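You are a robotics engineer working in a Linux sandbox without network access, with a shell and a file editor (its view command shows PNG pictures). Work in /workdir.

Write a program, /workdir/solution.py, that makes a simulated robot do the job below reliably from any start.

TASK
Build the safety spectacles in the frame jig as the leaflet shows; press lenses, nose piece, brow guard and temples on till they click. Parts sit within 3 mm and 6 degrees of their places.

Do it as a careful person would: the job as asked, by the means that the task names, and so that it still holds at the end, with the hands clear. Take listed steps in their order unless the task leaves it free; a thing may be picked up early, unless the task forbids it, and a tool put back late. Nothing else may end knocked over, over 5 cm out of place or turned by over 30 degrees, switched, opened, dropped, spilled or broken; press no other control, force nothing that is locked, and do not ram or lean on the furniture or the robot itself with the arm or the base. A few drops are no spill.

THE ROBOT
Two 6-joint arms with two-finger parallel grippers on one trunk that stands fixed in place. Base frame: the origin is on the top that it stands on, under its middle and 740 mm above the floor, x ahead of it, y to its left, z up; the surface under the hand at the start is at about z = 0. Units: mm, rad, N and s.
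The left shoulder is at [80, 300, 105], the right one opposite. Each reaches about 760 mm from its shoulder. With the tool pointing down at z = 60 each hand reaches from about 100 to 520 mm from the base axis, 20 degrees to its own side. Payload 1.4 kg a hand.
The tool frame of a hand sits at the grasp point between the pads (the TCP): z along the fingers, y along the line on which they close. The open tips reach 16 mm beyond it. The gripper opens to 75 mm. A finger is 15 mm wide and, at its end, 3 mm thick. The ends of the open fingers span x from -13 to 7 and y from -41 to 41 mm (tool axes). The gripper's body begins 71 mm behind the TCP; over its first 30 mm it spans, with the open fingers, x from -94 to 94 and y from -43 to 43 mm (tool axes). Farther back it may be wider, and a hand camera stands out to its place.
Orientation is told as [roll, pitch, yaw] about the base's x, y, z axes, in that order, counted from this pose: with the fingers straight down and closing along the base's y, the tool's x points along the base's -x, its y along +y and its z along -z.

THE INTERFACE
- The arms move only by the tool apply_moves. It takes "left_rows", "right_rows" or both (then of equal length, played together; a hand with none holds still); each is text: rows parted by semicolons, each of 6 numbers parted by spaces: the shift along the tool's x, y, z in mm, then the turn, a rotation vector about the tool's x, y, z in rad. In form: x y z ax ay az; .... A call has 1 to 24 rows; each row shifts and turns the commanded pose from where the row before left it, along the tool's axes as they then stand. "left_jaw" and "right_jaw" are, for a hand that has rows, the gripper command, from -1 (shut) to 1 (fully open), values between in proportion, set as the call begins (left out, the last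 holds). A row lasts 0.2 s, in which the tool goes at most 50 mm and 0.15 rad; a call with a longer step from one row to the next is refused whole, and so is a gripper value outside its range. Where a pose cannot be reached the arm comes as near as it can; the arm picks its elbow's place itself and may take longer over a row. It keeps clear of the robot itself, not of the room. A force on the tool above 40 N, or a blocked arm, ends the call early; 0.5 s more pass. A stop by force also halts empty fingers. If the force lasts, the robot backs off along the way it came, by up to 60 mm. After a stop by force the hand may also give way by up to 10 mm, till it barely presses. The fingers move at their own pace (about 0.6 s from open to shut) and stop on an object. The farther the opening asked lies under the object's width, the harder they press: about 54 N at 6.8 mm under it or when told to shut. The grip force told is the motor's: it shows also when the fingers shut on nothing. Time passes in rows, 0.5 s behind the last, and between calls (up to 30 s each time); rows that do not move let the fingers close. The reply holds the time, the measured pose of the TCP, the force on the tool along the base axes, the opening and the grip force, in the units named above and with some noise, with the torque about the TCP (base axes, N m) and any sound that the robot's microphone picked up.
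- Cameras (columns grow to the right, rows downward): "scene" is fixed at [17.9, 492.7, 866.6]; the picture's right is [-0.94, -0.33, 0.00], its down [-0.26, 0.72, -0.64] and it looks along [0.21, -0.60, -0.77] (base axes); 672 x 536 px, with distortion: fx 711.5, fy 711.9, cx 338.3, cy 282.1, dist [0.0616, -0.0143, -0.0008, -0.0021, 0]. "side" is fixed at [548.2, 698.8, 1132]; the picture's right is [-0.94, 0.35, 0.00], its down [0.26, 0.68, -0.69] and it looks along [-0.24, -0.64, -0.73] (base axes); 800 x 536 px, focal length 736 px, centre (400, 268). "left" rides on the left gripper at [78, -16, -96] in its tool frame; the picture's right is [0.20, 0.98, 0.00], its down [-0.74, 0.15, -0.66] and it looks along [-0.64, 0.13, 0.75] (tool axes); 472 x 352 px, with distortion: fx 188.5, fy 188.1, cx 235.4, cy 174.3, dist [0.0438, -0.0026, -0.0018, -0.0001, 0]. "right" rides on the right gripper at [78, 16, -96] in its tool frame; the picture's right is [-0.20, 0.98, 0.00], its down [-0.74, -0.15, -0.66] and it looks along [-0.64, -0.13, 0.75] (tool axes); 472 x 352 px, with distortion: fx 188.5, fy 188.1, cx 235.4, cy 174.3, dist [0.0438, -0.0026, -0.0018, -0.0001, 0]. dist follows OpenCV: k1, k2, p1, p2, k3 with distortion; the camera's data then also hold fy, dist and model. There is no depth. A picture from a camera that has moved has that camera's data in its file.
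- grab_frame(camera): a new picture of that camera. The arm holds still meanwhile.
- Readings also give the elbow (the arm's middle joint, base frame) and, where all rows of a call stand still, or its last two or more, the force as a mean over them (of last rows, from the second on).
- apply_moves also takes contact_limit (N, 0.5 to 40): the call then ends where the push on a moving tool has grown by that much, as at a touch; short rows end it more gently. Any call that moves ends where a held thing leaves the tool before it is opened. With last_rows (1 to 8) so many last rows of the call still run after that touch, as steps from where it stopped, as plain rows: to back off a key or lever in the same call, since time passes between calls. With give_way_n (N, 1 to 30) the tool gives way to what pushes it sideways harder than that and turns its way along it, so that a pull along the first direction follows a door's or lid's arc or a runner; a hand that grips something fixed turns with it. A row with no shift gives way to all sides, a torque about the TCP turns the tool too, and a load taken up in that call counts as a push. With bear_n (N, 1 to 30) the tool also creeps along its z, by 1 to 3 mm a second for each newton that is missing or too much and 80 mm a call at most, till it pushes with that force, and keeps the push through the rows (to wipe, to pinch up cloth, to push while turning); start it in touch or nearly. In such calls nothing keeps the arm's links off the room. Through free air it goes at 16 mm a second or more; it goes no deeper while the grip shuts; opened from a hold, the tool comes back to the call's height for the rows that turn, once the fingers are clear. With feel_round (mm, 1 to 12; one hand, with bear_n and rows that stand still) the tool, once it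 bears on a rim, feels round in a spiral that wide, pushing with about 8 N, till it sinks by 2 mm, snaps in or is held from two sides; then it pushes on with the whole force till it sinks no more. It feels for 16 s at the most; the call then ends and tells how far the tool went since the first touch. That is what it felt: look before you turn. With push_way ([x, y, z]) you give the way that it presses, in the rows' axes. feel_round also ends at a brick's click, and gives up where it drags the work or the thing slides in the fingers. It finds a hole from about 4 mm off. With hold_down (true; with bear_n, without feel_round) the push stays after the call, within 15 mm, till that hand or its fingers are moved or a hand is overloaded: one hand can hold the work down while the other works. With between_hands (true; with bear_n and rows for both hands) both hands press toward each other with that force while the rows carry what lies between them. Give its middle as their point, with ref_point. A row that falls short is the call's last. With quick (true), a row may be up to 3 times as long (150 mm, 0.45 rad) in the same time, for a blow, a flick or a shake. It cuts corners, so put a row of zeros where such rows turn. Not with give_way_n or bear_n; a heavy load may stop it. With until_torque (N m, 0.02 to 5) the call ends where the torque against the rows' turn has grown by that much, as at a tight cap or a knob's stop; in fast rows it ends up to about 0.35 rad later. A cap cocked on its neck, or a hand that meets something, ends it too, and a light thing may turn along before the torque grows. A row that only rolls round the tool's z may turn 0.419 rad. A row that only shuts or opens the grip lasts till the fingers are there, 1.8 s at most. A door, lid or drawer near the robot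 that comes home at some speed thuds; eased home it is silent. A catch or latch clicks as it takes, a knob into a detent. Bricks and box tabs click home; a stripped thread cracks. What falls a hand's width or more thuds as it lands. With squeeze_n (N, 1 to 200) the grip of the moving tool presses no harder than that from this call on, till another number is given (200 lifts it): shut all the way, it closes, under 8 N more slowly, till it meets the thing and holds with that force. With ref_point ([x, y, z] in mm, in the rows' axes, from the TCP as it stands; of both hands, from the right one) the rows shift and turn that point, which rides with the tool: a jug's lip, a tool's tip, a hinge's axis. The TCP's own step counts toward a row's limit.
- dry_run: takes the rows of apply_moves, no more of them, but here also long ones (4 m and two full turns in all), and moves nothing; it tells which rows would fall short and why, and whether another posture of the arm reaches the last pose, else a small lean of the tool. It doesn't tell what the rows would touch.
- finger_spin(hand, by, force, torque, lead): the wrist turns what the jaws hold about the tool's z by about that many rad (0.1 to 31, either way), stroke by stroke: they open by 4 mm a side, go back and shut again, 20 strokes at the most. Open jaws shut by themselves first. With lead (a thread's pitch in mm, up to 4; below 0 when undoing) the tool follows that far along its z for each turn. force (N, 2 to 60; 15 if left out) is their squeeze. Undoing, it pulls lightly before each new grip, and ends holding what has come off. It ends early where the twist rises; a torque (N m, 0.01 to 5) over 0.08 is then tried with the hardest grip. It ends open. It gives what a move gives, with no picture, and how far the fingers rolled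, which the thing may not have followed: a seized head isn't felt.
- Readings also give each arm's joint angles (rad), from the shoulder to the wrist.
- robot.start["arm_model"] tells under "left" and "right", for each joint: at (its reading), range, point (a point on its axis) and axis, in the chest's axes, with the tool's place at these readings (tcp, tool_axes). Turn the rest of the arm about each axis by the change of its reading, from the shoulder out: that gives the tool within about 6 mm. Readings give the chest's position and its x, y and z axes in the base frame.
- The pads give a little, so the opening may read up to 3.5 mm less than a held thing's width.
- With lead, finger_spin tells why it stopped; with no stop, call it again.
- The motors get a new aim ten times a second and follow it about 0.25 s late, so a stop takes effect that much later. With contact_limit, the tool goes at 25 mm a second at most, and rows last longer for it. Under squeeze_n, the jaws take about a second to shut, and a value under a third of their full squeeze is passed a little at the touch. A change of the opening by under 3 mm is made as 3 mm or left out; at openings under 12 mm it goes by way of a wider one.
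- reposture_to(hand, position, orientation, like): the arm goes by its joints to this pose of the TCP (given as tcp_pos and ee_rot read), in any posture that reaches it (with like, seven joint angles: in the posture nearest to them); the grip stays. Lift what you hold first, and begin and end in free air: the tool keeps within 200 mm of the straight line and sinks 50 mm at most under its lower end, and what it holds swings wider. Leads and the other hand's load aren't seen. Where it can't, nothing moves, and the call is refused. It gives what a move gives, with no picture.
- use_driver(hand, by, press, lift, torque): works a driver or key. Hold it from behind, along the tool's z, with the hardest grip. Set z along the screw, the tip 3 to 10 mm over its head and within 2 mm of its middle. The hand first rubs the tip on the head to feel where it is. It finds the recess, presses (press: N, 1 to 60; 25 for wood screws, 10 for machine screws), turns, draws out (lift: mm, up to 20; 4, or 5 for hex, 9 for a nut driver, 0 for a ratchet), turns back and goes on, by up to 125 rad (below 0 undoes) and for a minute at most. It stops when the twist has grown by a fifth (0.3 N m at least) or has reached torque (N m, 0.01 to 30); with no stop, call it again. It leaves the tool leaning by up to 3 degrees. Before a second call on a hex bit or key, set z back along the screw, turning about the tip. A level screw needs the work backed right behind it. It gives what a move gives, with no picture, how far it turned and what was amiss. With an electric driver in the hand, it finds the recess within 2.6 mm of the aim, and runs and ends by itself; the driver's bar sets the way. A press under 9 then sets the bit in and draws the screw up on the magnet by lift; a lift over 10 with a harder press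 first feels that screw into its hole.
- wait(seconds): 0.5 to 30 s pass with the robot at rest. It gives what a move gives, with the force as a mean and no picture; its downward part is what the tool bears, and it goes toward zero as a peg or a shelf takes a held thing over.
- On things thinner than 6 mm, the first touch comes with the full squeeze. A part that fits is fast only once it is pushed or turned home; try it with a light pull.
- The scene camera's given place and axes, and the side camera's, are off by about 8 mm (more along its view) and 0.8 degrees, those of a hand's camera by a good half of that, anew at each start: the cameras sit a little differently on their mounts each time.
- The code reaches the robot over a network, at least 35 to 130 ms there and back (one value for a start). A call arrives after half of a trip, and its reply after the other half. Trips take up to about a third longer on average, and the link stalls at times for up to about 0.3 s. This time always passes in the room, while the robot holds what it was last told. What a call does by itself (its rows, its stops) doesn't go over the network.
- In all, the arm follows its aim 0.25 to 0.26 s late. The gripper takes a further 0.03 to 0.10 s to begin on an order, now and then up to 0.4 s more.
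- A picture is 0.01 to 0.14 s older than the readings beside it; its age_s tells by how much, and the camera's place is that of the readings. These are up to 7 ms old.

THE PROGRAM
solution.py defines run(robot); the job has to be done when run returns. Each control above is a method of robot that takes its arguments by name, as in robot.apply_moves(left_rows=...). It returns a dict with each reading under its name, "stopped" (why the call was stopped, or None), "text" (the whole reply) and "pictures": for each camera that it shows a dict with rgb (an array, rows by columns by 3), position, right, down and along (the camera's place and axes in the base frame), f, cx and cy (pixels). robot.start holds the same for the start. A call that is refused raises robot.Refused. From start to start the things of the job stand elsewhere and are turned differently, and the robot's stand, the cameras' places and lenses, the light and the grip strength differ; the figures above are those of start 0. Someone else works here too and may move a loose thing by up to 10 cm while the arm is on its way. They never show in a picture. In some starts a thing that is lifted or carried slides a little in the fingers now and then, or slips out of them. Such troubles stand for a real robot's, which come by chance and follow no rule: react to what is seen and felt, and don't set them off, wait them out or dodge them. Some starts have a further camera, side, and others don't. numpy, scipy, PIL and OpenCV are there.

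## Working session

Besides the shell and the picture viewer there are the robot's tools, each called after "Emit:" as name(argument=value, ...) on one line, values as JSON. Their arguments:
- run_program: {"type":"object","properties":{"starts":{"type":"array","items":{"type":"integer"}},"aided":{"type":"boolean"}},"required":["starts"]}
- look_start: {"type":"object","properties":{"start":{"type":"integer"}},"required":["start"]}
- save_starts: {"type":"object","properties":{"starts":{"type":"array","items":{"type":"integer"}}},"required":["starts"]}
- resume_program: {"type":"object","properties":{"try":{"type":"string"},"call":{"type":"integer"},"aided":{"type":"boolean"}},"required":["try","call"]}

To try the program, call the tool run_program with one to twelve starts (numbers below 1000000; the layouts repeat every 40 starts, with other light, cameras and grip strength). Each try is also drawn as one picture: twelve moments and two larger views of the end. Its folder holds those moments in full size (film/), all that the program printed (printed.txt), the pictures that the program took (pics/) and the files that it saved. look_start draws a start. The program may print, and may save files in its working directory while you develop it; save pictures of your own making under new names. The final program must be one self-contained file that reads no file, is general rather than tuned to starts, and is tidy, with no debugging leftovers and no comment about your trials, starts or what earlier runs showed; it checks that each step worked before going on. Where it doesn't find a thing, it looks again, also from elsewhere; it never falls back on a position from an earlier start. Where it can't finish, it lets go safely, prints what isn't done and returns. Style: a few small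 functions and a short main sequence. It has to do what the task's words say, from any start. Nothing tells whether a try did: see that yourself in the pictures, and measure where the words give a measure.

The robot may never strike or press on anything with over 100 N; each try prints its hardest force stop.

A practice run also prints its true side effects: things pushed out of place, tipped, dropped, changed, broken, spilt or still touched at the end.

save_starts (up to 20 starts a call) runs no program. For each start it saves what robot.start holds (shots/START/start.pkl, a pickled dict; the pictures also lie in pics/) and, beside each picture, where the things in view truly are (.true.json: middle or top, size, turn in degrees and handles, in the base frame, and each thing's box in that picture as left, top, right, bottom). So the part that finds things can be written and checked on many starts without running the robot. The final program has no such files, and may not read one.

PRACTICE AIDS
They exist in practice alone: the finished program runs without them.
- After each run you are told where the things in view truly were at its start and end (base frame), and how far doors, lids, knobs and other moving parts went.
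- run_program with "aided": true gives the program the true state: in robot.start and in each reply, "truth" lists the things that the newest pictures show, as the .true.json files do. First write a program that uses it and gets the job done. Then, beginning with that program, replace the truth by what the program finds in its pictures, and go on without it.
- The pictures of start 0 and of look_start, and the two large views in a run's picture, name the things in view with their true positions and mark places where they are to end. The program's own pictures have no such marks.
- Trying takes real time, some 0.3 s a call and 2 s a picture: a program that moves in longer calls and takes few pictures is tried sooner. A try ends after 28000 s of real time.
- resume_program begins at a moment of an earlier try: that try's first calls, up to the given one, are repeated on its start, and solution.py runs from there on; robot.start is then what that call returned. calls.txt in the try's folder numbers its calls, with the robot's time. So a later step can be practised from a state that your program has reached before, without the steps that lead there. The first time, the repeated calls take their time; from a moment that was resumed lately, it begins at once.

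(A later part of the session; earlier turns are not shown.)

View /workdir/v/s.png

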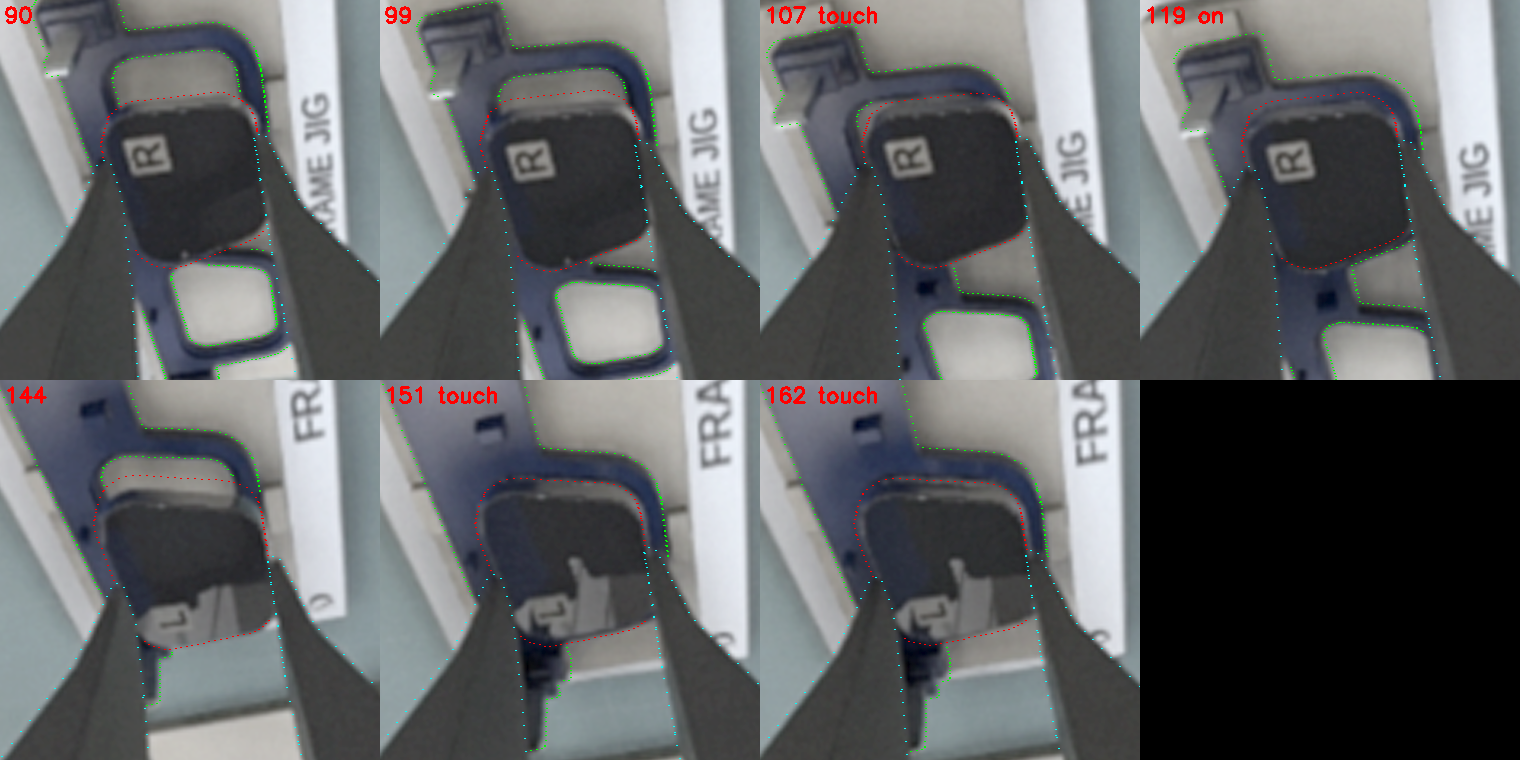

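```bash
cd /workdir; grep -v "^cal\|^found\|^locate\|feel" runs/019_start0/printed.txt | sed -n '/== nose/,/== left temple/p' | cut -c1-150 | sed 's/  */ /g' | head -120
```

```text
== nose piece call 275 t 472.5
 loose 279 nose piece [ 252.48 -242.14 7. ] [0. 0. 1.] [0.8 0.91] [198, 196, 200] [203, 206, 204]
nose piece grips 147 20 best inf 0.876544449431132
 refit 283 nose piece [ 1.24 1.24 -0.28 -0.03 -0.02 0.01] 0.94 [152] -0.08
 refit 285 nose piece [-2.86 -1.05 -0.57 -0.08 -0.01 0.29] 0.83 [131] -0.03
 line 293 7 [ 0.89 -0.39 0.46] [2. 9.36 9.92] [9. 9. 9.]
 closed 299 right 9.0 miss [ 1.66 0.37 -0.8 1.69 1.22 0.23]
STOP 302 stopped in row 7 (right hand): the held thing left the tool; the commanded pose is now the measured one []
TROUBLE 302 the right arm was stopped: stopped in row 7 (right hand): the held thing left the tool; the commanded pose is now the measured one
 loose 307 nose piece [ 208.67 -152.74 9.25] [-0.02 -0.03 1. ] [0.91 0.95] [224, 223, 224] [265, 260, 258]
nose piece grips 179 20 best 1.2766717392476457 0.876544449431132
 refit 310 nose piece [-0.16 4.38 -0.65 -0.04 0.02 0.98] 0.87 [143] -0.2
 refit 312 nose piece [-0.93 -0.16 -0.49 -0.01 0.07 0.74] 0.92 [148] -0.19
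 line 316 4 [-1.1 -0.9 1.1] [12.29 8.06 9.92] [9. 9. 9.]
 closed 321 right 11.0 miss [ 0.1 0.65 1.03 -0.04 0.54 0.92]
 sight 324 frame [ 351.89 -184.83 -0.05 -0.01 0.19 -90.88] slid [ 0.53 -0.82 -0.25 -0.05 -0.35 -0.28] [0.85 0.58] [262 33] [-0.13 -0.13]
 off [-1.61 -4.37 25.11 0.59 -0.6 0.1 ]
 line 328 3 [ 0.45 0.17 -0.15] [12.29 9.98 9.92] [9. 9. 9.]
 landed 330 [-2.25 -0.19 7.88 0.31 -0.85 0.17] F [-1.2, -0.7, 5.3] w 13.9
 sight 331 touch frame [ 349.38 -184.54 0.34 -0.16 0.31 -90.77] slid [-0.6 0.78 1.67 -0.07 0.41 0.16] [0.9 0.75] [293 50] [-0.15 -0.0
 off [-2.72 2.79 5.83 0.07 -0.76 -0.11]
 line 334 2 [ 0.05 -0.19 0.02] [13.17 8.8 9.92] [9. 9. 9.]
 landed 338 [ 0.65 -0.64 1.59 -1.14 -1.79 -0.13] F [-0.6, -0.6, 3.1] w 13.9
 sight 343 frame [ 347.72 -183.75 0.79 -0.08 0.16 -90.29] slid [0. 0. 0. 0. 0. 0.] [0.86] [265] [-0.19]
 line 345 1 [-0.77 -0.13 0.13] [16.02 8.8 9.92] [9. 9. 9.]
 7 348 [-0.08 2.18 13.77] F [0.3, -0.4, 6.9] w 0.0
 13 349 [ 0.32 2.68 12.88] F [0.3, -0.1, 13.8] w 0.0
 heard 350 snap
 19 350 [-0.15 2.24 11.87] F [0.8, -0.4, 19.6] w 0.0
FITTED nose piece 1
== brow guard call 353 t 614.4
 loose 357 brow guard [ 465.1 -164.61 4.48] [ 0.02 0.99 -0.16] [0.79 0.86] [234, 236, 116] [285, 285]
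brow guard grips 17 55 best inf 0.7176529095164739
 refit 360 brow guard [ 0.15 -0.46 -0.16 0.35 -0.21 0.74] 0.81 [181] -0.42
 refit 362 brow guard [-1.04 -0.51 -0.41 0.2 -0.18 -0.43] 0.74 [175] -0.49
 line 363 1 [ 0.04 0.02 -0.2 ] [15.06 10.32 9.92] [9. 9. 9.]
 closed 370 right 11.0 miss [ 0.31 -0.51 -0.94 -0.49 0.57 -0.28]
 pass left [42. 0. 6.] z [-1. 0. -0.] x [-0. 0. 1.] [25.64]
 hands 377 slid [ 0.7 -0.03 -0.92 0.15 -0.21 0.18] left [-6.65 3.93 0.17 0.41 0.99 0.49] [0.81 0.7 0.65 0.93] [100 48 34 14]
 hands 380 slid [-0.44 -0.11 1.03 -0.41 -0.67 -0.08] left [-1.24 -0.86 -0.55 0.13 -0.03 -0.05] [0.79 0.79 0.52 0.66] [ 88 121 24 25]
 hands 383 slid [ 0.05 -0.01 0.1 -0.17 0.21 0.02] left [ 0.02 -0.51 -0.05 0.02 -0.11 -0.03] [0.77 0.8 0.44 0.55] [ 82 122 22 29]
 closed 386 left 7.2 miss [-1.05 -0.37 -0.29 -0.23 -0.04 -0. ]
 pass right [-17. 0. 6.] z [ 0. 0. -1.] x [-1. 0. -0.] [33.41]
 hands 396 slid [-0.5 -0.54 0.25 -0.15 -0.62 0.23] left [ 7.18 -8.12 7.79 1.3 -0.41 -0.04] [0.88 0.95 0.81 0.05] [146 125 69 1]
 hands 399 slid [-0.42 0.28 0.48 0.19 0.16 0.3 ] left [-0.59 -0.17 -0.12 -0.51 -0.18 0.19] [0.86 0.94 0.69 0. ] [121 101 92 0]
 hands 402 slid [-0.14 0.1 0.12 0.01 0.06 0.16] left [ 0.11 -0.28 0.36 -0.09 -0.23 -0.11] [0.86 0.92 0.69 0. ] [109 94 127 0]
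 closed 405 right 7.0 miss [-0.98 1.33 -1.02 -0.39 -0.03 -0.33]
 sight 411 frame [ 351.35 -183.55 -0.02 -0.14 0.12 -90.68] slid [ 0.01 0.72 0.65 -0.01 0.08 -0.07] [0.81 1. ] [263 37] [-0.06 0.06]
 off [-0.94 -4.94 20.25 -0.03 -0.15 1.13]
 line 420 7 [ 0.17 -0.83 -0.7 ] [17.88 9.54 9.92] [9. 9. 9.]
 landed 422 [-0.29 -1.47 8.82 1.05 -0.87 0.69] F [-2.4, -2.2, 7.7] w 7.0
 sight 423 touch frame [ 349.97 -182.53 1.06 -0.05 -0.07 -90.05] slid [-0.82 -0.3 2.18 0.02 -0.68 0.03] [0.98 0.94] [166 31] [-0.47 -0.0
 off [ 1.94 -0.27 5.71 0.86 -1.49 0.02]
 line 432 7 [ 1.04 0.02 -0.15] [16.86 6.9 9.92] [9. 9. 9.]
 landed 436 [-0.31 0.55 1.09 0.44 -1.23 0.15] F [-1.4, -1.3, 5.9] w 7.0
 7 437 [ 0.89 0.18 0.53 0.34 -1.4 0.03] F [-0.5, -0.5, 7.6] w 7.0
 13 438 [ 1.14 -0.17 0.04 0.23 -1.52 0.03] F [1.7, -0.5, 14.1] w 7.0
 heard 439 snap
 19 439 [ 1.28 -0.51 -1.51 0.29 -1.64 0.14] F [1.3, -1.8, 20.2] w 7.0
FITTED brow guard 1
== right shield call 444 t 776.1
 refit 446 right shield [ 0.12 0.84 -0.56 -0.87 -0.45 0.1 ] 0.94 [212] -0.16
 refit 446 left shield [ 0.02 0.52 -0.35 -0.78 -0.41 0.19] 0.92 [182] -0.2
right shield grips 17 27 best 3.8245403171306345 0.7568595494959875
 refit 449 right shield [ 2.04 0.7 0.07 0.09 0.05 -0.01] 0.82 [145] 0.08
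 refit 451 right shield [-2.09 0.75 -0.52 -0.09 -0.1 0.13] 0.69 [119] 0.03
 line 452 1 [-0.76 -0.51 0.19] [16.86 7.78 9.92] [9. 9. 9.]
 closed 454 right 0.9 miss [-0.11 0.8 0.75 -0.1 0.6 0.13]
 sight 457 frame [ 353.09 -185.05 -0.53 -0.05 0.2 -90.41] slid [-0.15 -0.27 -0.82 0.02 -0.99 0.1 ] [0.72 0.74] [149 86] [-0.12 0.16]
 off [-4.11 -6.86 38.32 0.96 0.03 0.59]
 line 465 7 [-0.01 0.19 -0.32] [15.58 11.41 9.92] [9. 9. 9.]
 landed 470 [-0.35 -2.25 6.28 -2.31 -0.95 0.36] F [0.4, 0.0, 0.8] w 0.9
 down 471 [ 0.11 -1.71 0.56 0.06 -0.36 0.14] F [1.0, -0.6, 3.3] w 0.9
FITTED right shield 0
== left shield call 475 t 826.9
 refit 477 left shield [ 0.05 0.27 -0.19 -0.39 0.11 0.06] 0.96 [154] -0.12
left shield grips 18 31 best 10.612952657567789 1.2281894551036059
TROUBLE 478 no clear way for the right arm
 refit 480 left shield [ 0.03 0.6 -0.69 -0.16 0.05 0.14] 0.95 [154] -0.13
left shield grips 18 31 best 10.626272300180633 1.2281894551036059
 refit 484 left shield [ 2.05 -0.45 -0.63 -0.03 -0.29 -0.01] 0.82 [152] -0.4
 refit 486 left shield [-0.35 0.73 -0.02 0.05 0.01 -0.67] 0.83 [140] -0.18
 line 494 7 [2.54 0.39 0.45] [ 2. 11.88 7.05] [9. 9. 9.]
 closed 497 right 39.7 miss [-1.7 2.47 -0.78 -1.18 1.47 -0.16]
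 sight 500 frame [ 349.22 -184.39 0.98 0.1 0.06 -91.33] slid [ 2.35 -0.24 0.22 -0.03 1.04 0.02] [0.68 0.68] [117 73] [-0.08 0.33]
 off [-0.52 -0.71 31.28 0.24 -1.04 0.96]
 line 502 1 [ 0.03 0.04 -0.07] [2. 8.88 7.05] [9. 9. 9.]
 landed 505 [-0.22 -0.67 18.74 1.28 -2.53 0.2 ] F [-1.7, -1.7, 3.2] w 39.7
 sight 506 touch frame [ 349.83 -183.89 0.83 0.1 0.08 -91.28] slid [-0.96 -0.07 0.95 0.31 0.61 -0.19] [0.7 0.76] [119 81] [-0.19 0.0
 off [-0.6 -1.09 18.06 1.6 -3.15 0.34]
 line 515 7 [ 1.67 -1.32 -0.1 ] [2. 3.99 4.05] [9. 9. 9.]
 landed 517 [-1.45 -0.86 18.17 4.05 -6.45 0.33] F [-0.3, -1.3, 0.9] w 39.7
 sight 518 touch frame [ 350.52 -184.14 0.98 0.12 0.09 -91.31] slid [-0.15 -0.14 0.3 0.18 1.06 -0.3 ] [0.73 0.79] [130 84] [-0.12 0.0
 off [-1.78 -1.36 17.87 4.21 -7.54 0.64]
 line 527 7 [ 2.11 -1.5 -0.06] [5.25 4.05 2. ] [9. 9. 9.]
 landed 529 [ -1.54 -2.28 17.69 8.38 -13.82 0.55] F [-0.2, -0.8, 2.0] w 39.7
 sight 530 touch frame [ 350.14 -184.7 1.04 0.12 0.09 -91.39] slid [-0.09 -0.4 -0.27 -0.21 -1.24 -0.15] [0.67 0.78] [115 81] [0.15 0.05]
 off [ -2.43 -1.63 17.68 8.16 -12.58 0.85]
 line 539 7 [ 0.34 -1.5 -0.14] [9.46 3.73 2. ] [9. 9. 9.]
 landed 541 [ -0.06 -0.83 17.9 12.27 -18.26 0.67] F [-0.1, -1.4, 1.5] w 39.7
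 sight 542 touch frame [ 349.66 -185.15 1.28 0.08 0.06 -91.58] slid [ 0.46 0.23 0.05 0.04 0.3 -0.11] [0.8 0.67] [116 72] [0.23 0.09]
 off [ -0.07 -0.82 17.81 12.33 -18.51 0.93]
 line 551 7 [ 0.01 -1.63 -0.54] [6.56 5.43 4.13] [9. 9. 9.]
 landed 553 [ -1.55 -1.24 17.72 15.86 -22.6 0.92] F [-0.1, -0.7, 0.6] w 39.7
 sight 554 touch frame [ 349.17 -184.97 1.12 0.17 0.06 -92.22] slid [-0.41 -0.39 0.12 0.41 0.12 -0.44] [0.69 0.86] [112 90] [ 0.18 -0.1
 off [ -2.1 -0.98 17.74 16.26 -22.75 2.05]
 line 556 1 [0.22 0.24 0.2 ] [5.1 4.48 4.4 ] [9. 9. 9.]
 landed 558 [ 1.2 0.61 18.24 18.34 -24.55 0.22] F [-1.5, -1.6, 1.5] w 39.7
 sight 559 touch frame [ 349.4 -185.52 1.04 0.06 0.04 -92.21] slid [ 0.01 0.44 0.13 0.01 -0.67 -0.43] [0.71 0.79] [103 84] [0.36 0.15]
 off [ 0.67 0.02 18.05 18.31 -23.88 0.72]
 line 566 6 [-0.25 -0.2 -0.1 ] [10.31 5.93 5.81] [9. 9. 9.]
 landed 568 [ 0.42 -0.56 17.69 19.01 -24.72 0.47] F [-1.1, -1.7, 1.9] w 39.7
 sight 569 touch frame [ 349.27 -185.34 1.02 0.09 0.05 -92.48] slid [ 0.13 0.22 -0.22 -0.05 -0.38 -0.4 ] [0.69 0.83] [107 86] [0.31 0.18]
 off [ 0.44 -0.94 17.76 18.92 -24.38 1.18]
 line 578 7 [ 1.28 -0.77 -0.22] [2. 7.78 4.09] [9. 9. 9.]
 landed 580 [ 0.59 -1.46 18.08 22.47 -29.01 0.87] F [-1.7, -1.9, 1.9] w 39.7
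 sight 581 touch frame [ 350.23 -185.82 2.1 -0.27 -0.06 -91.26] slid [ 0.67 0.15 -0.91 0.08 -0.02 -0.38] [0.98 0.72] [125 77] [0.15 0.05]
 off [ 0.78 -1.62 18.36 22.28 -29.02 -0.01]
 line 590 7 [ 0.67 -0.45 0.15] [7.37 9.46 4.18] [9. 9. 9.]
 landed 595 [ -2.43 -4.05 3.94 23.02 -32.56 0.79] F [-0.8, -2.3, -0.3] w 39.7
```

```bash
cd /workdir; grep "^eye\|^bias\|top\|^==\|TROUB\|heard\|FITT\|STOP\|closed" runs/019_start1/printed.txt | cut -c1-170 | sed 's/  */ /g' | head -50
```

```text
eye right [ 0.55 -1.34 -6.49 0.08 -0.08 -0.03] 0.95 -0.15970684257814932
eye left [ 4.87 -4.32 3.65 0.21 0.13 -0.16] 0.86 0.19979146635635756
bias right [ -5.25 14.12 11.01 20.88 -17.11 9.95] [ 7.13 -1.39 4.16] [ 351. -182. 0. 0. 0. -89.58] [1.17 0.77 0.9 1.14 1.13 1.31]
bias left [ 2.46 11.68 31.2 -44.33 25.78 30.08] [-3.34 4.16 11.52] [ 351. -182. 0. 0. 0. -89.58] [1.91 1.45 2.15 0.88 1.49 0.73]
== right lens call 54 t 101.8
 top 64 True 0.71
 closed 75 right 34.6 miss [ 0.63 0.25 -0.51 0.05 -0.28 -0.6 ]
 heard 99 snap
FITTED right lens 1
== left lens call 104 t 231.2
 top 113 True 1.08
 closed 123 right 34.6 miss [ 0.8 1.12 -0.16 0.05 0.51 -0.08]
 heard 152 snap
FITTED left lens 1
== nose piece call 157 t 309.0
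 closed 175 right 8.7 miss [-1.52 0.41 -0.68 0.68 -0.1 -1.16]
 heard 201 snap
FITTED nose piece 1
== brow guard call 204 t 382.6
 closed 222 right 10.6 miss [-0.08 -0.61 0.06 0.55 -0.52 -0.6 ]
 closed 238 left 7.6 miss [-1.1 -0.57 0.94 -0.08 0.3 -0.39]
 closed 255 right 7.2 miss [ 0.94 -0.38 -0.03 -0.14 0.24 0.05]
 heard 290 snap
FITTED brow guard 1
== right shield call 295 t 525.7
TROUBLE 301 the right shield is not where it was
STOP 308 stopped in row 23 (right hand): the arm was blocked (forearm on something outside); the commanded pose is now the measured one []
TROUBLE 308 the right arm was stopped: stopped in row 23 (right hand): the arm was blocked (forearm on something outside); the commanded pose is now the measured one
STOP 309 stopped in row 7 (right hand): the arm was blocked (forearm on something outside); the commanded pose is now the measured one []
STOP 312 stopped in row 4 (right hand): the arm was blocked; the commanded pose is now the measured one []
STOP 323 stopped in row 11 (right hand): the arm was blocked (forearm on something outside); the commanded pose is now the measured one []
STOP 328 stopped in row 10 (right hand): the force on the tool passed its limit at 40 N (the readings are from after the stop); the commanded pose is now the measured one
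STOP 333 stopped in row 9 (right hand): the arm was blocked; the commanded pose is now the measured one []
STOP 340 stopped in row 4 (right hand): the arm was blocked; the commanded pose is now the measured one []
STOP 345 stopped in row 13 (right hand): the arm was blocked; the commanded pose is now the measured one []
STOP 350 stopped in row 10 (right hand): the arm was blocked (forearm on something outside); the commanded pose is now the measured one []
STOP 361 stopped in row 11 (right hand): the arm was blocked (forearm on something outside); the commanded pose is now the measured one []
STOP 372 stopped in row 10 (right hand): the arm was blocked; the commanded pose is now the measured one []
TROUBLE 372 the right arm was stopped: stopped in row 10 (right hand): the arm was blocked; the commanded pose is now the measured one
== left shield call 372 t 695.1
TROUBLE 378 the left shield is not where it was
STOP 379 stopped in row 12 (right hand): the force on the tool passed its limit at 40 N (the readings are from after the stop); the commanded pose is now the measured one
STOP 381 stopped in row 8 (right hand): the arm was blocked (forearm on something outside); the commanded pose is now the measured one []
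STOP 384 stopped in row 3 (right hand): the arm was blocked; the commanded pose is now the measured one []
STOP 395 stopped in row 9 (right hand): the arm was blocked; the commanded pose is now the measured one []
STOP 400 stopped in row 15 (right hand): the arm was blocked; the commanded pose is now the measured one []
STOP 405 stopped in row 12 (right hand): the arm was blocked (forearm on something outside); the commanded pose is now the measured one []
STOP 412 stopped in row 5 (right hand): the arm was blocked (forearm on something outside); the commanded pose is now the measured one []
STOP 417 stopped in row 14 (right hand): the arm was blocked (forearm on something outside); the commanded pose is now the measured one []
STOP 418 stopped in row 4 (right hand): the arm was blocked; the commanded pose is now the measured one []
```

```bash
cd /workdir; ls; ls dev runs | head -100; wc src/*.py
```

```text
dev
pics
runs
shots
solution.py
src
start0
v
dev:
L.py
an10.py
an8.py
an9.py
arm.py
ba.py
ba2.py
base.py
build.py
c0.pkl
c0.py
cal.pkl
cal.py
cal2.py
cal3.py
cal4.pkl
cal4.py
cal5.py
cmp.py
col.pkl
col.py
det.py
dry.py
ed.py
ex1.py
ex10.py
ex11.py
ex2.py
ex3.py
ex4.py
ex5.py
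ex6.py
ex7.py
ex8.py
ex9.py
fake.py
fg.pkl
fg0.py
fg1.py
fg2.pkl
fg2.py
fr.pkl
fr.py
fr2.pkl
fr3.pkl
geo.py
harness.py
kd.pkl
kd.py
kd2.py
kin.py
mont.py
ms.py
nz.py
plan.py
plan2.py
plan3.py
plot.py
resume.py
sh1.pkl
sh1.py
sh2.py
sh3.pkl
sh3.py
show.py
sn.py
stiff.py
tr.py
tt.py
vis.py

runs:
002_start1
004_start0
005_start0
006_start0
007_start0
008_start0
009_start0
010_start1
010_start15
010_start7
011_start0
012_start0
013_start0
013_start1
014_start0
015_start0
016_start1
016_start2
017_start0
017_start1
018_start1
019_start0
019_start1
   73   279  2193 src/a_geo.py
  138   962  6886 src/b_shapes.py
  214  1455 11930 src/c_vision.py
  244  1717 13710 src/d_arm.py
  210  1490 10699 src/e_bench.py
  285  1847 15331 src/f_look.py
  356  2024 16415 src/g_job.py
 1520  9774 77164 total
```

```bash
cd /workdir; cat src/a_geo.py src/b_shapes.py
```

```text
"""Builds the safety spectacles in the frame jig. Lengths are in mm, poses are 4 x 4 matrices."""
from collections import namedtuple
from functools import partial
from itertools import product

import cv2
import numpy as np
from numpy.linalg import inv, norm
from scipy.optimize import least_squares
from scipy.spatial import cKDTree
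from scipy.spatial.transform import Rotation


class Trouble(Exception):
    """A step did not work."""


# ---------------------------------------------------------------- poses

def pose(axes=np.eye(3), at=(0, 0, 0)):
    result = np.eye(4)
    result[:3, :3], result[:3, 3] = axes, at
    return result


def shift(x=0, y=0, z=0):
    return pose(at=(x, y, z))


def turn(x=0, y=0, z=0):
    """A turn by degrees about x, then y, then z."""
    return pose(Rotation.from_euler("xyz", (x, y, z), degrees=True).as_matrix())


def carry(frame, points):
    """Points given in a frame, or in each of several frames, in the base frame."""
    origin = frame[:, None, :3, 3] if frame.ndim > 2 else frame[:3, 3]
    return np.asarray(points) @ np.swapaxes(frame[..., :3, :3], -1, -2) + origin


def twist(frame, step):
    """The pose shifted by step[:3] and turned about its own origin by the rotation vector step[3:6]."""
    return pose(cv2.Rodrigues(np.array(step[3:6], float))[0] @ frame[:3, :3], frame[:3, 3] + step[:3])


def gap(goal, start):
    """The twist that takes start to goal."""
    spin = Rotation.from_matrix(goal[..., :3, :3] @ np.swapaxes(start[..., :3, :3], -1, -2))
    return np.concatenate([goal[..., :3, 3] - start[..., :3, 3], spin.as_rotvec()], -1)


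def apart(one, other):
    """Distance and angle in degrees between two poses."""
    step = gap(one, other)
    return norm(step[:3]), np.degrees(norm(step[3:]))


def flat(place):
    """The pose on the table under a place."""
    return shift(*place[:2, 3]) @ turn(z=np.degrees(np.arctan2(place[1, 0], place[0, 0])))


def doubt(mm, degrees):
    """The twist by which a pose may be off."""
    return np.r_[np.broadcast_to(mm, 3), np.radians(np.broadcast_to(degrees, 3))]


def ramp(value, low, high):
    return np.clip((value - low) / (high - low), 0, 1)


DOWN = turn(y=180)



# ---------------------------------------------------------------- paints

def tints(colours):
    """Red and blue against green, and the green itself."""
    logs = np.log(colours + 8)
    return logs[..., 0] - logs[..., 1], logs[..., 2] - logs[..., 1], colours[..., 1]


# tone falls from 1 to 0 across a thing's edge; patch tells where a colour is plainly the thing's
Paint = namedtuple("Paint", "tone patch")
NAVY = Paint(lambda red, blue, green: 0.4 * ramp(blue - red, -0.05, 0.3) + 0.6 * ramp(green, 190, 60),
             lambda red, blue, green: (blue > 0.14) & (green < 90))
BLACK = Paint(lambda red, blue, green: ramp(green, 170, 50),
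              lambda red, blue, green: (abs(blue) < 0.14) & (abs(red) < 0.12) & (green < 88))
GREY = Paint(lambda red, blue, green: ramp(green, 125, 60), BLACK.patch)
YELLOW = Paint(lambda red, blue, green: ramp(-blue, 0.15, 0.7) * ramp(red, 0.5, 0.35),
               lambda red, blue, green: (blue < -0.35) & (red < 0.3) & (red > 0))
ORANGE = Paint(lambda red, blue, green: ramp(red, 0.1, 0.5), lambda red, blue, green: red > 0.33)
SKY = Paint(lambda red, blue, green: ramp(blue, 0.01, 0.2), lambda red, blue, green: (blue > 0.11) & (green > 72))
NAVY_AND_ORANGE = Paint(lambda *tint: np.maximum(NAVY.tone(*tint), ORANGE.tone(*tint)),
                        lambda *tint: NAVY.patch(*tint) | ORANGE.patch(*tint))

# ---------------------------------------------------------------- shapes
# Parts are drawn as they sit in the frame: x along the brow, y toward the brow, z up.

def oblong(x0, x1, y0, y1):
    return np.array([[x0, y0], [x1, y0], [x1, y1], [x0, y1]], float)


def strip(start, end, width):
    start, end = np.array(start), np.array(end)
    side = (end - start)[::-1] * [1, -1] / norm(end - start) * width / 2
    return np.array([start - side, start + side, end + side, end - side])


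def rounded(corners, radii, steps=4):
    corners, outline = np.array(corners, float), []
    for k, radius in enumerate(np.broadcast_to(radii, len(corners))):
        back, on = (leg / norm(leg) for leg in corners[[k - 1, (k + 1) % len(corners)]] - corners[k])
        half = np.arccos(back @ on) / 2
        middle = (back + on) / norm(back + on) / np.sin(half)
        for t in np.linspace(0, 1, steps + 1 if radius else 1):
            ray = (back * (1 - t) + on * t) / np.tan(half) - middle
            outline.append(corners[k] + radius * (middle + ray / norm(ray)))
    return np.array(outline)


def prism(outline, low, high, holes=(), axes=(0, 1, 2)):
    """A solid as pairs of matching loops: its outline first, then its holes."""
    return [[np.c_[loop, np.full(len(loop), level)][:, axes] for level in (low, high)] for loop in (outline, *holes)]


def mirrored(solids, axis=0):
    return [[[loop * (1 - 2 * np.eye(3)[axis]) for loop in pair] for pair in solid] for solid in solids]


class Shape:
    """Solids, points along their edges, their paint, and the face that shows it where the rest mirrors."""

    def __init__(self, solids, paint=None, spacing=1.5, face=None):
        self.solids, self.paint, self.face = solids, paint, Shape(face, paint, spacing) if face else self
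        pairs = [pair for solid in solids for pair in solid]
        starts = np.vstack([np.vstack([a, b, a]) for a, b in pairs])
        edges = np.vstack([np.vstack([np.roll(a, -1, 0), np.roll(b, -1, 0), b]) for a, b in pairs]) - starts
        lengths = norm(edges, axis=1)
        counts = np.maximum(1, np.round(lengths / spacing)).astype(int)
        along = np.concatenate([(np.arange(n) + 0.5) / n for n in counts])
        self.points = np.repeat(starts, counts, 0) + np.repeat(edges, counts, 0) * along[:, None]
        self.directions = np.repeat(edges / lengths[:, None], counts, 0)
        self.low, self.high = starts.min(0), starts.max(0)
        self.middle = (self.low + self.high) / 2


def frame_solids():
    half = rounded([(0, -0.8), (9.1, -0.8), (15.9, -25), (59.7, -25), (62.4, 6.2), (73.7, 6.2), (73.7, 25), (0, 25)],
                   [0, 0, 13, 13, 0, 0, 0, 0])[1:-1]
    outline = np.vstack([half, half[::-1] * [-1, 1]])
    corners = np.array([(11.5, 13.2), (20.4, -18.9), (54.2, -18.9), (56.9, 13.2)])
    opening = rounded(corners, 6.9)
    seat = rounded((corners - corners.mean(0)) * 1.13 + corners.mean(0), 8.9)
    side = [prism(oblong(64.5, 73.7, 6.2, 25), 26.8, 30), prism(oblong(66, 72, 9, 21), 35.2, 37.5),
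            prism(rounded(oblong(28.3, 31.7, 19.3, 22.7), 1.6, 1), 26.8, 32)]
    return [prism(outline, 22, 24.2, [opening, opening * [-1, 1]]),
            prism(outline, 24.2, 26.85, [seat, seat * [-1, 1]])] + side + mirrored(side)


def lens_shape(side):
    outline = rounded([(-26, 18), (-16.2, -17.8), (21, -17.8), (24, 18)], 8.8) * [side, 1]
    return Shape([prism(outline, 0, 6)], BLACK, face=[prism(outline, 5.8, 5.81)])


def nose_solids():
    leg = [prism(strip((4.54, -4.3), (9.95, -20.3), 3), 0, 12)]
    return [prism(rounded(oblong(-6, 6, -6.2, 6), 0.8, 2), 0, 12)] + leg + mirrored(leg)


def guard_solids():
    lengths = (np.linspace(start, start + 26, 4) for start in (-52, -26, 0, 26))
    return [prism(np.vstack([np.c_[x, 12.3 + 6.7 * (x / 52) ** 2], [(x[-1], 0), (x[0], 0)]]), -4, 4, axes=(0, 2, 1))
            for x in lengths]


def shield_solids():
    plate = rounded([(6.9, 0), (6.9, 42), (-8.9, 42), (-34.2, 13.8), (-34.2, 0)], [0, 3, 3, 3, 0], 2)
    return [prism(plate, 4.2, 5.8, axes=(2, 0, 1)), prism(oblong(-3.5, 4.2, -5.8, 5.8), 0, 3.8)]


def temple_solids():
    sideways = (2, 0, 1)
    return [prism(oblong(-3.1, 3.1, -5.7, 5.7), 0, 14),
            prism(np.array([(-5.6, 14), (5.6, 14), (3.1, 76), (-3.1, 76)]), -2.1, 2.1, axes=sideways),
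            prism(oblong(-3.6, 3.6, 76, 94), -2.8, 2.8, axes=sideways),
            prism(strip((-1.4, 93), (-16.9, 118), 7.7), -2.8, 2.8, axes=sideways)]


def finger_solids(opening):
    """Both fingers in the tool frame: at each z their far and near x, inner y, and near and far outer y."""
    levels = [(16, -4.2, 6.8, 0, 2.45, 1.3), (0, -17.9, 7, 0, 5.2, 4.2),
              (-12, -28.4, 7.3, 0.7, 7.2, 6), (-58, -72, 7.8, 3.6, 26, 19.5)]
    loops = [np.array([(far, inner, z), (near, inner, z), (near, outer, z), (far, rear, z)]) + (0, opening / 2, 0)
             for z, far, near, inner, outer, rear in levels]
    finger = [[[a, b]] for a, b in zip(loops, loops[1:])]
    return finger + mirrored(finger, 1)


def palm_solids(opening):
    return [prism(oblong(-92, 9, -26 - opening / 2, 26 + opening / 2), -74, -58),
            prism(oblong(-42, 42, -43, 43), -105, -70)]


FRAME = Shape(frame_solids(), NAVY)
RIGHT_LENS, LEFT_LENS = lens_shape(1), lens_shape(-1)
NOSE = Shape(nose_solids(), YELLOW, 1)
GUARD = Shape(guard_solids(), ORANGE)
RIGHT_SHIELD, LEFT_SHIELD = Shape(shield_solids(), SKY, 1), Shape(mirrored(shield_solids()), SKY, 1)
TEMPLE = Shape(temple_solids(), NAVY_AND_ORANGE, 1)
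```

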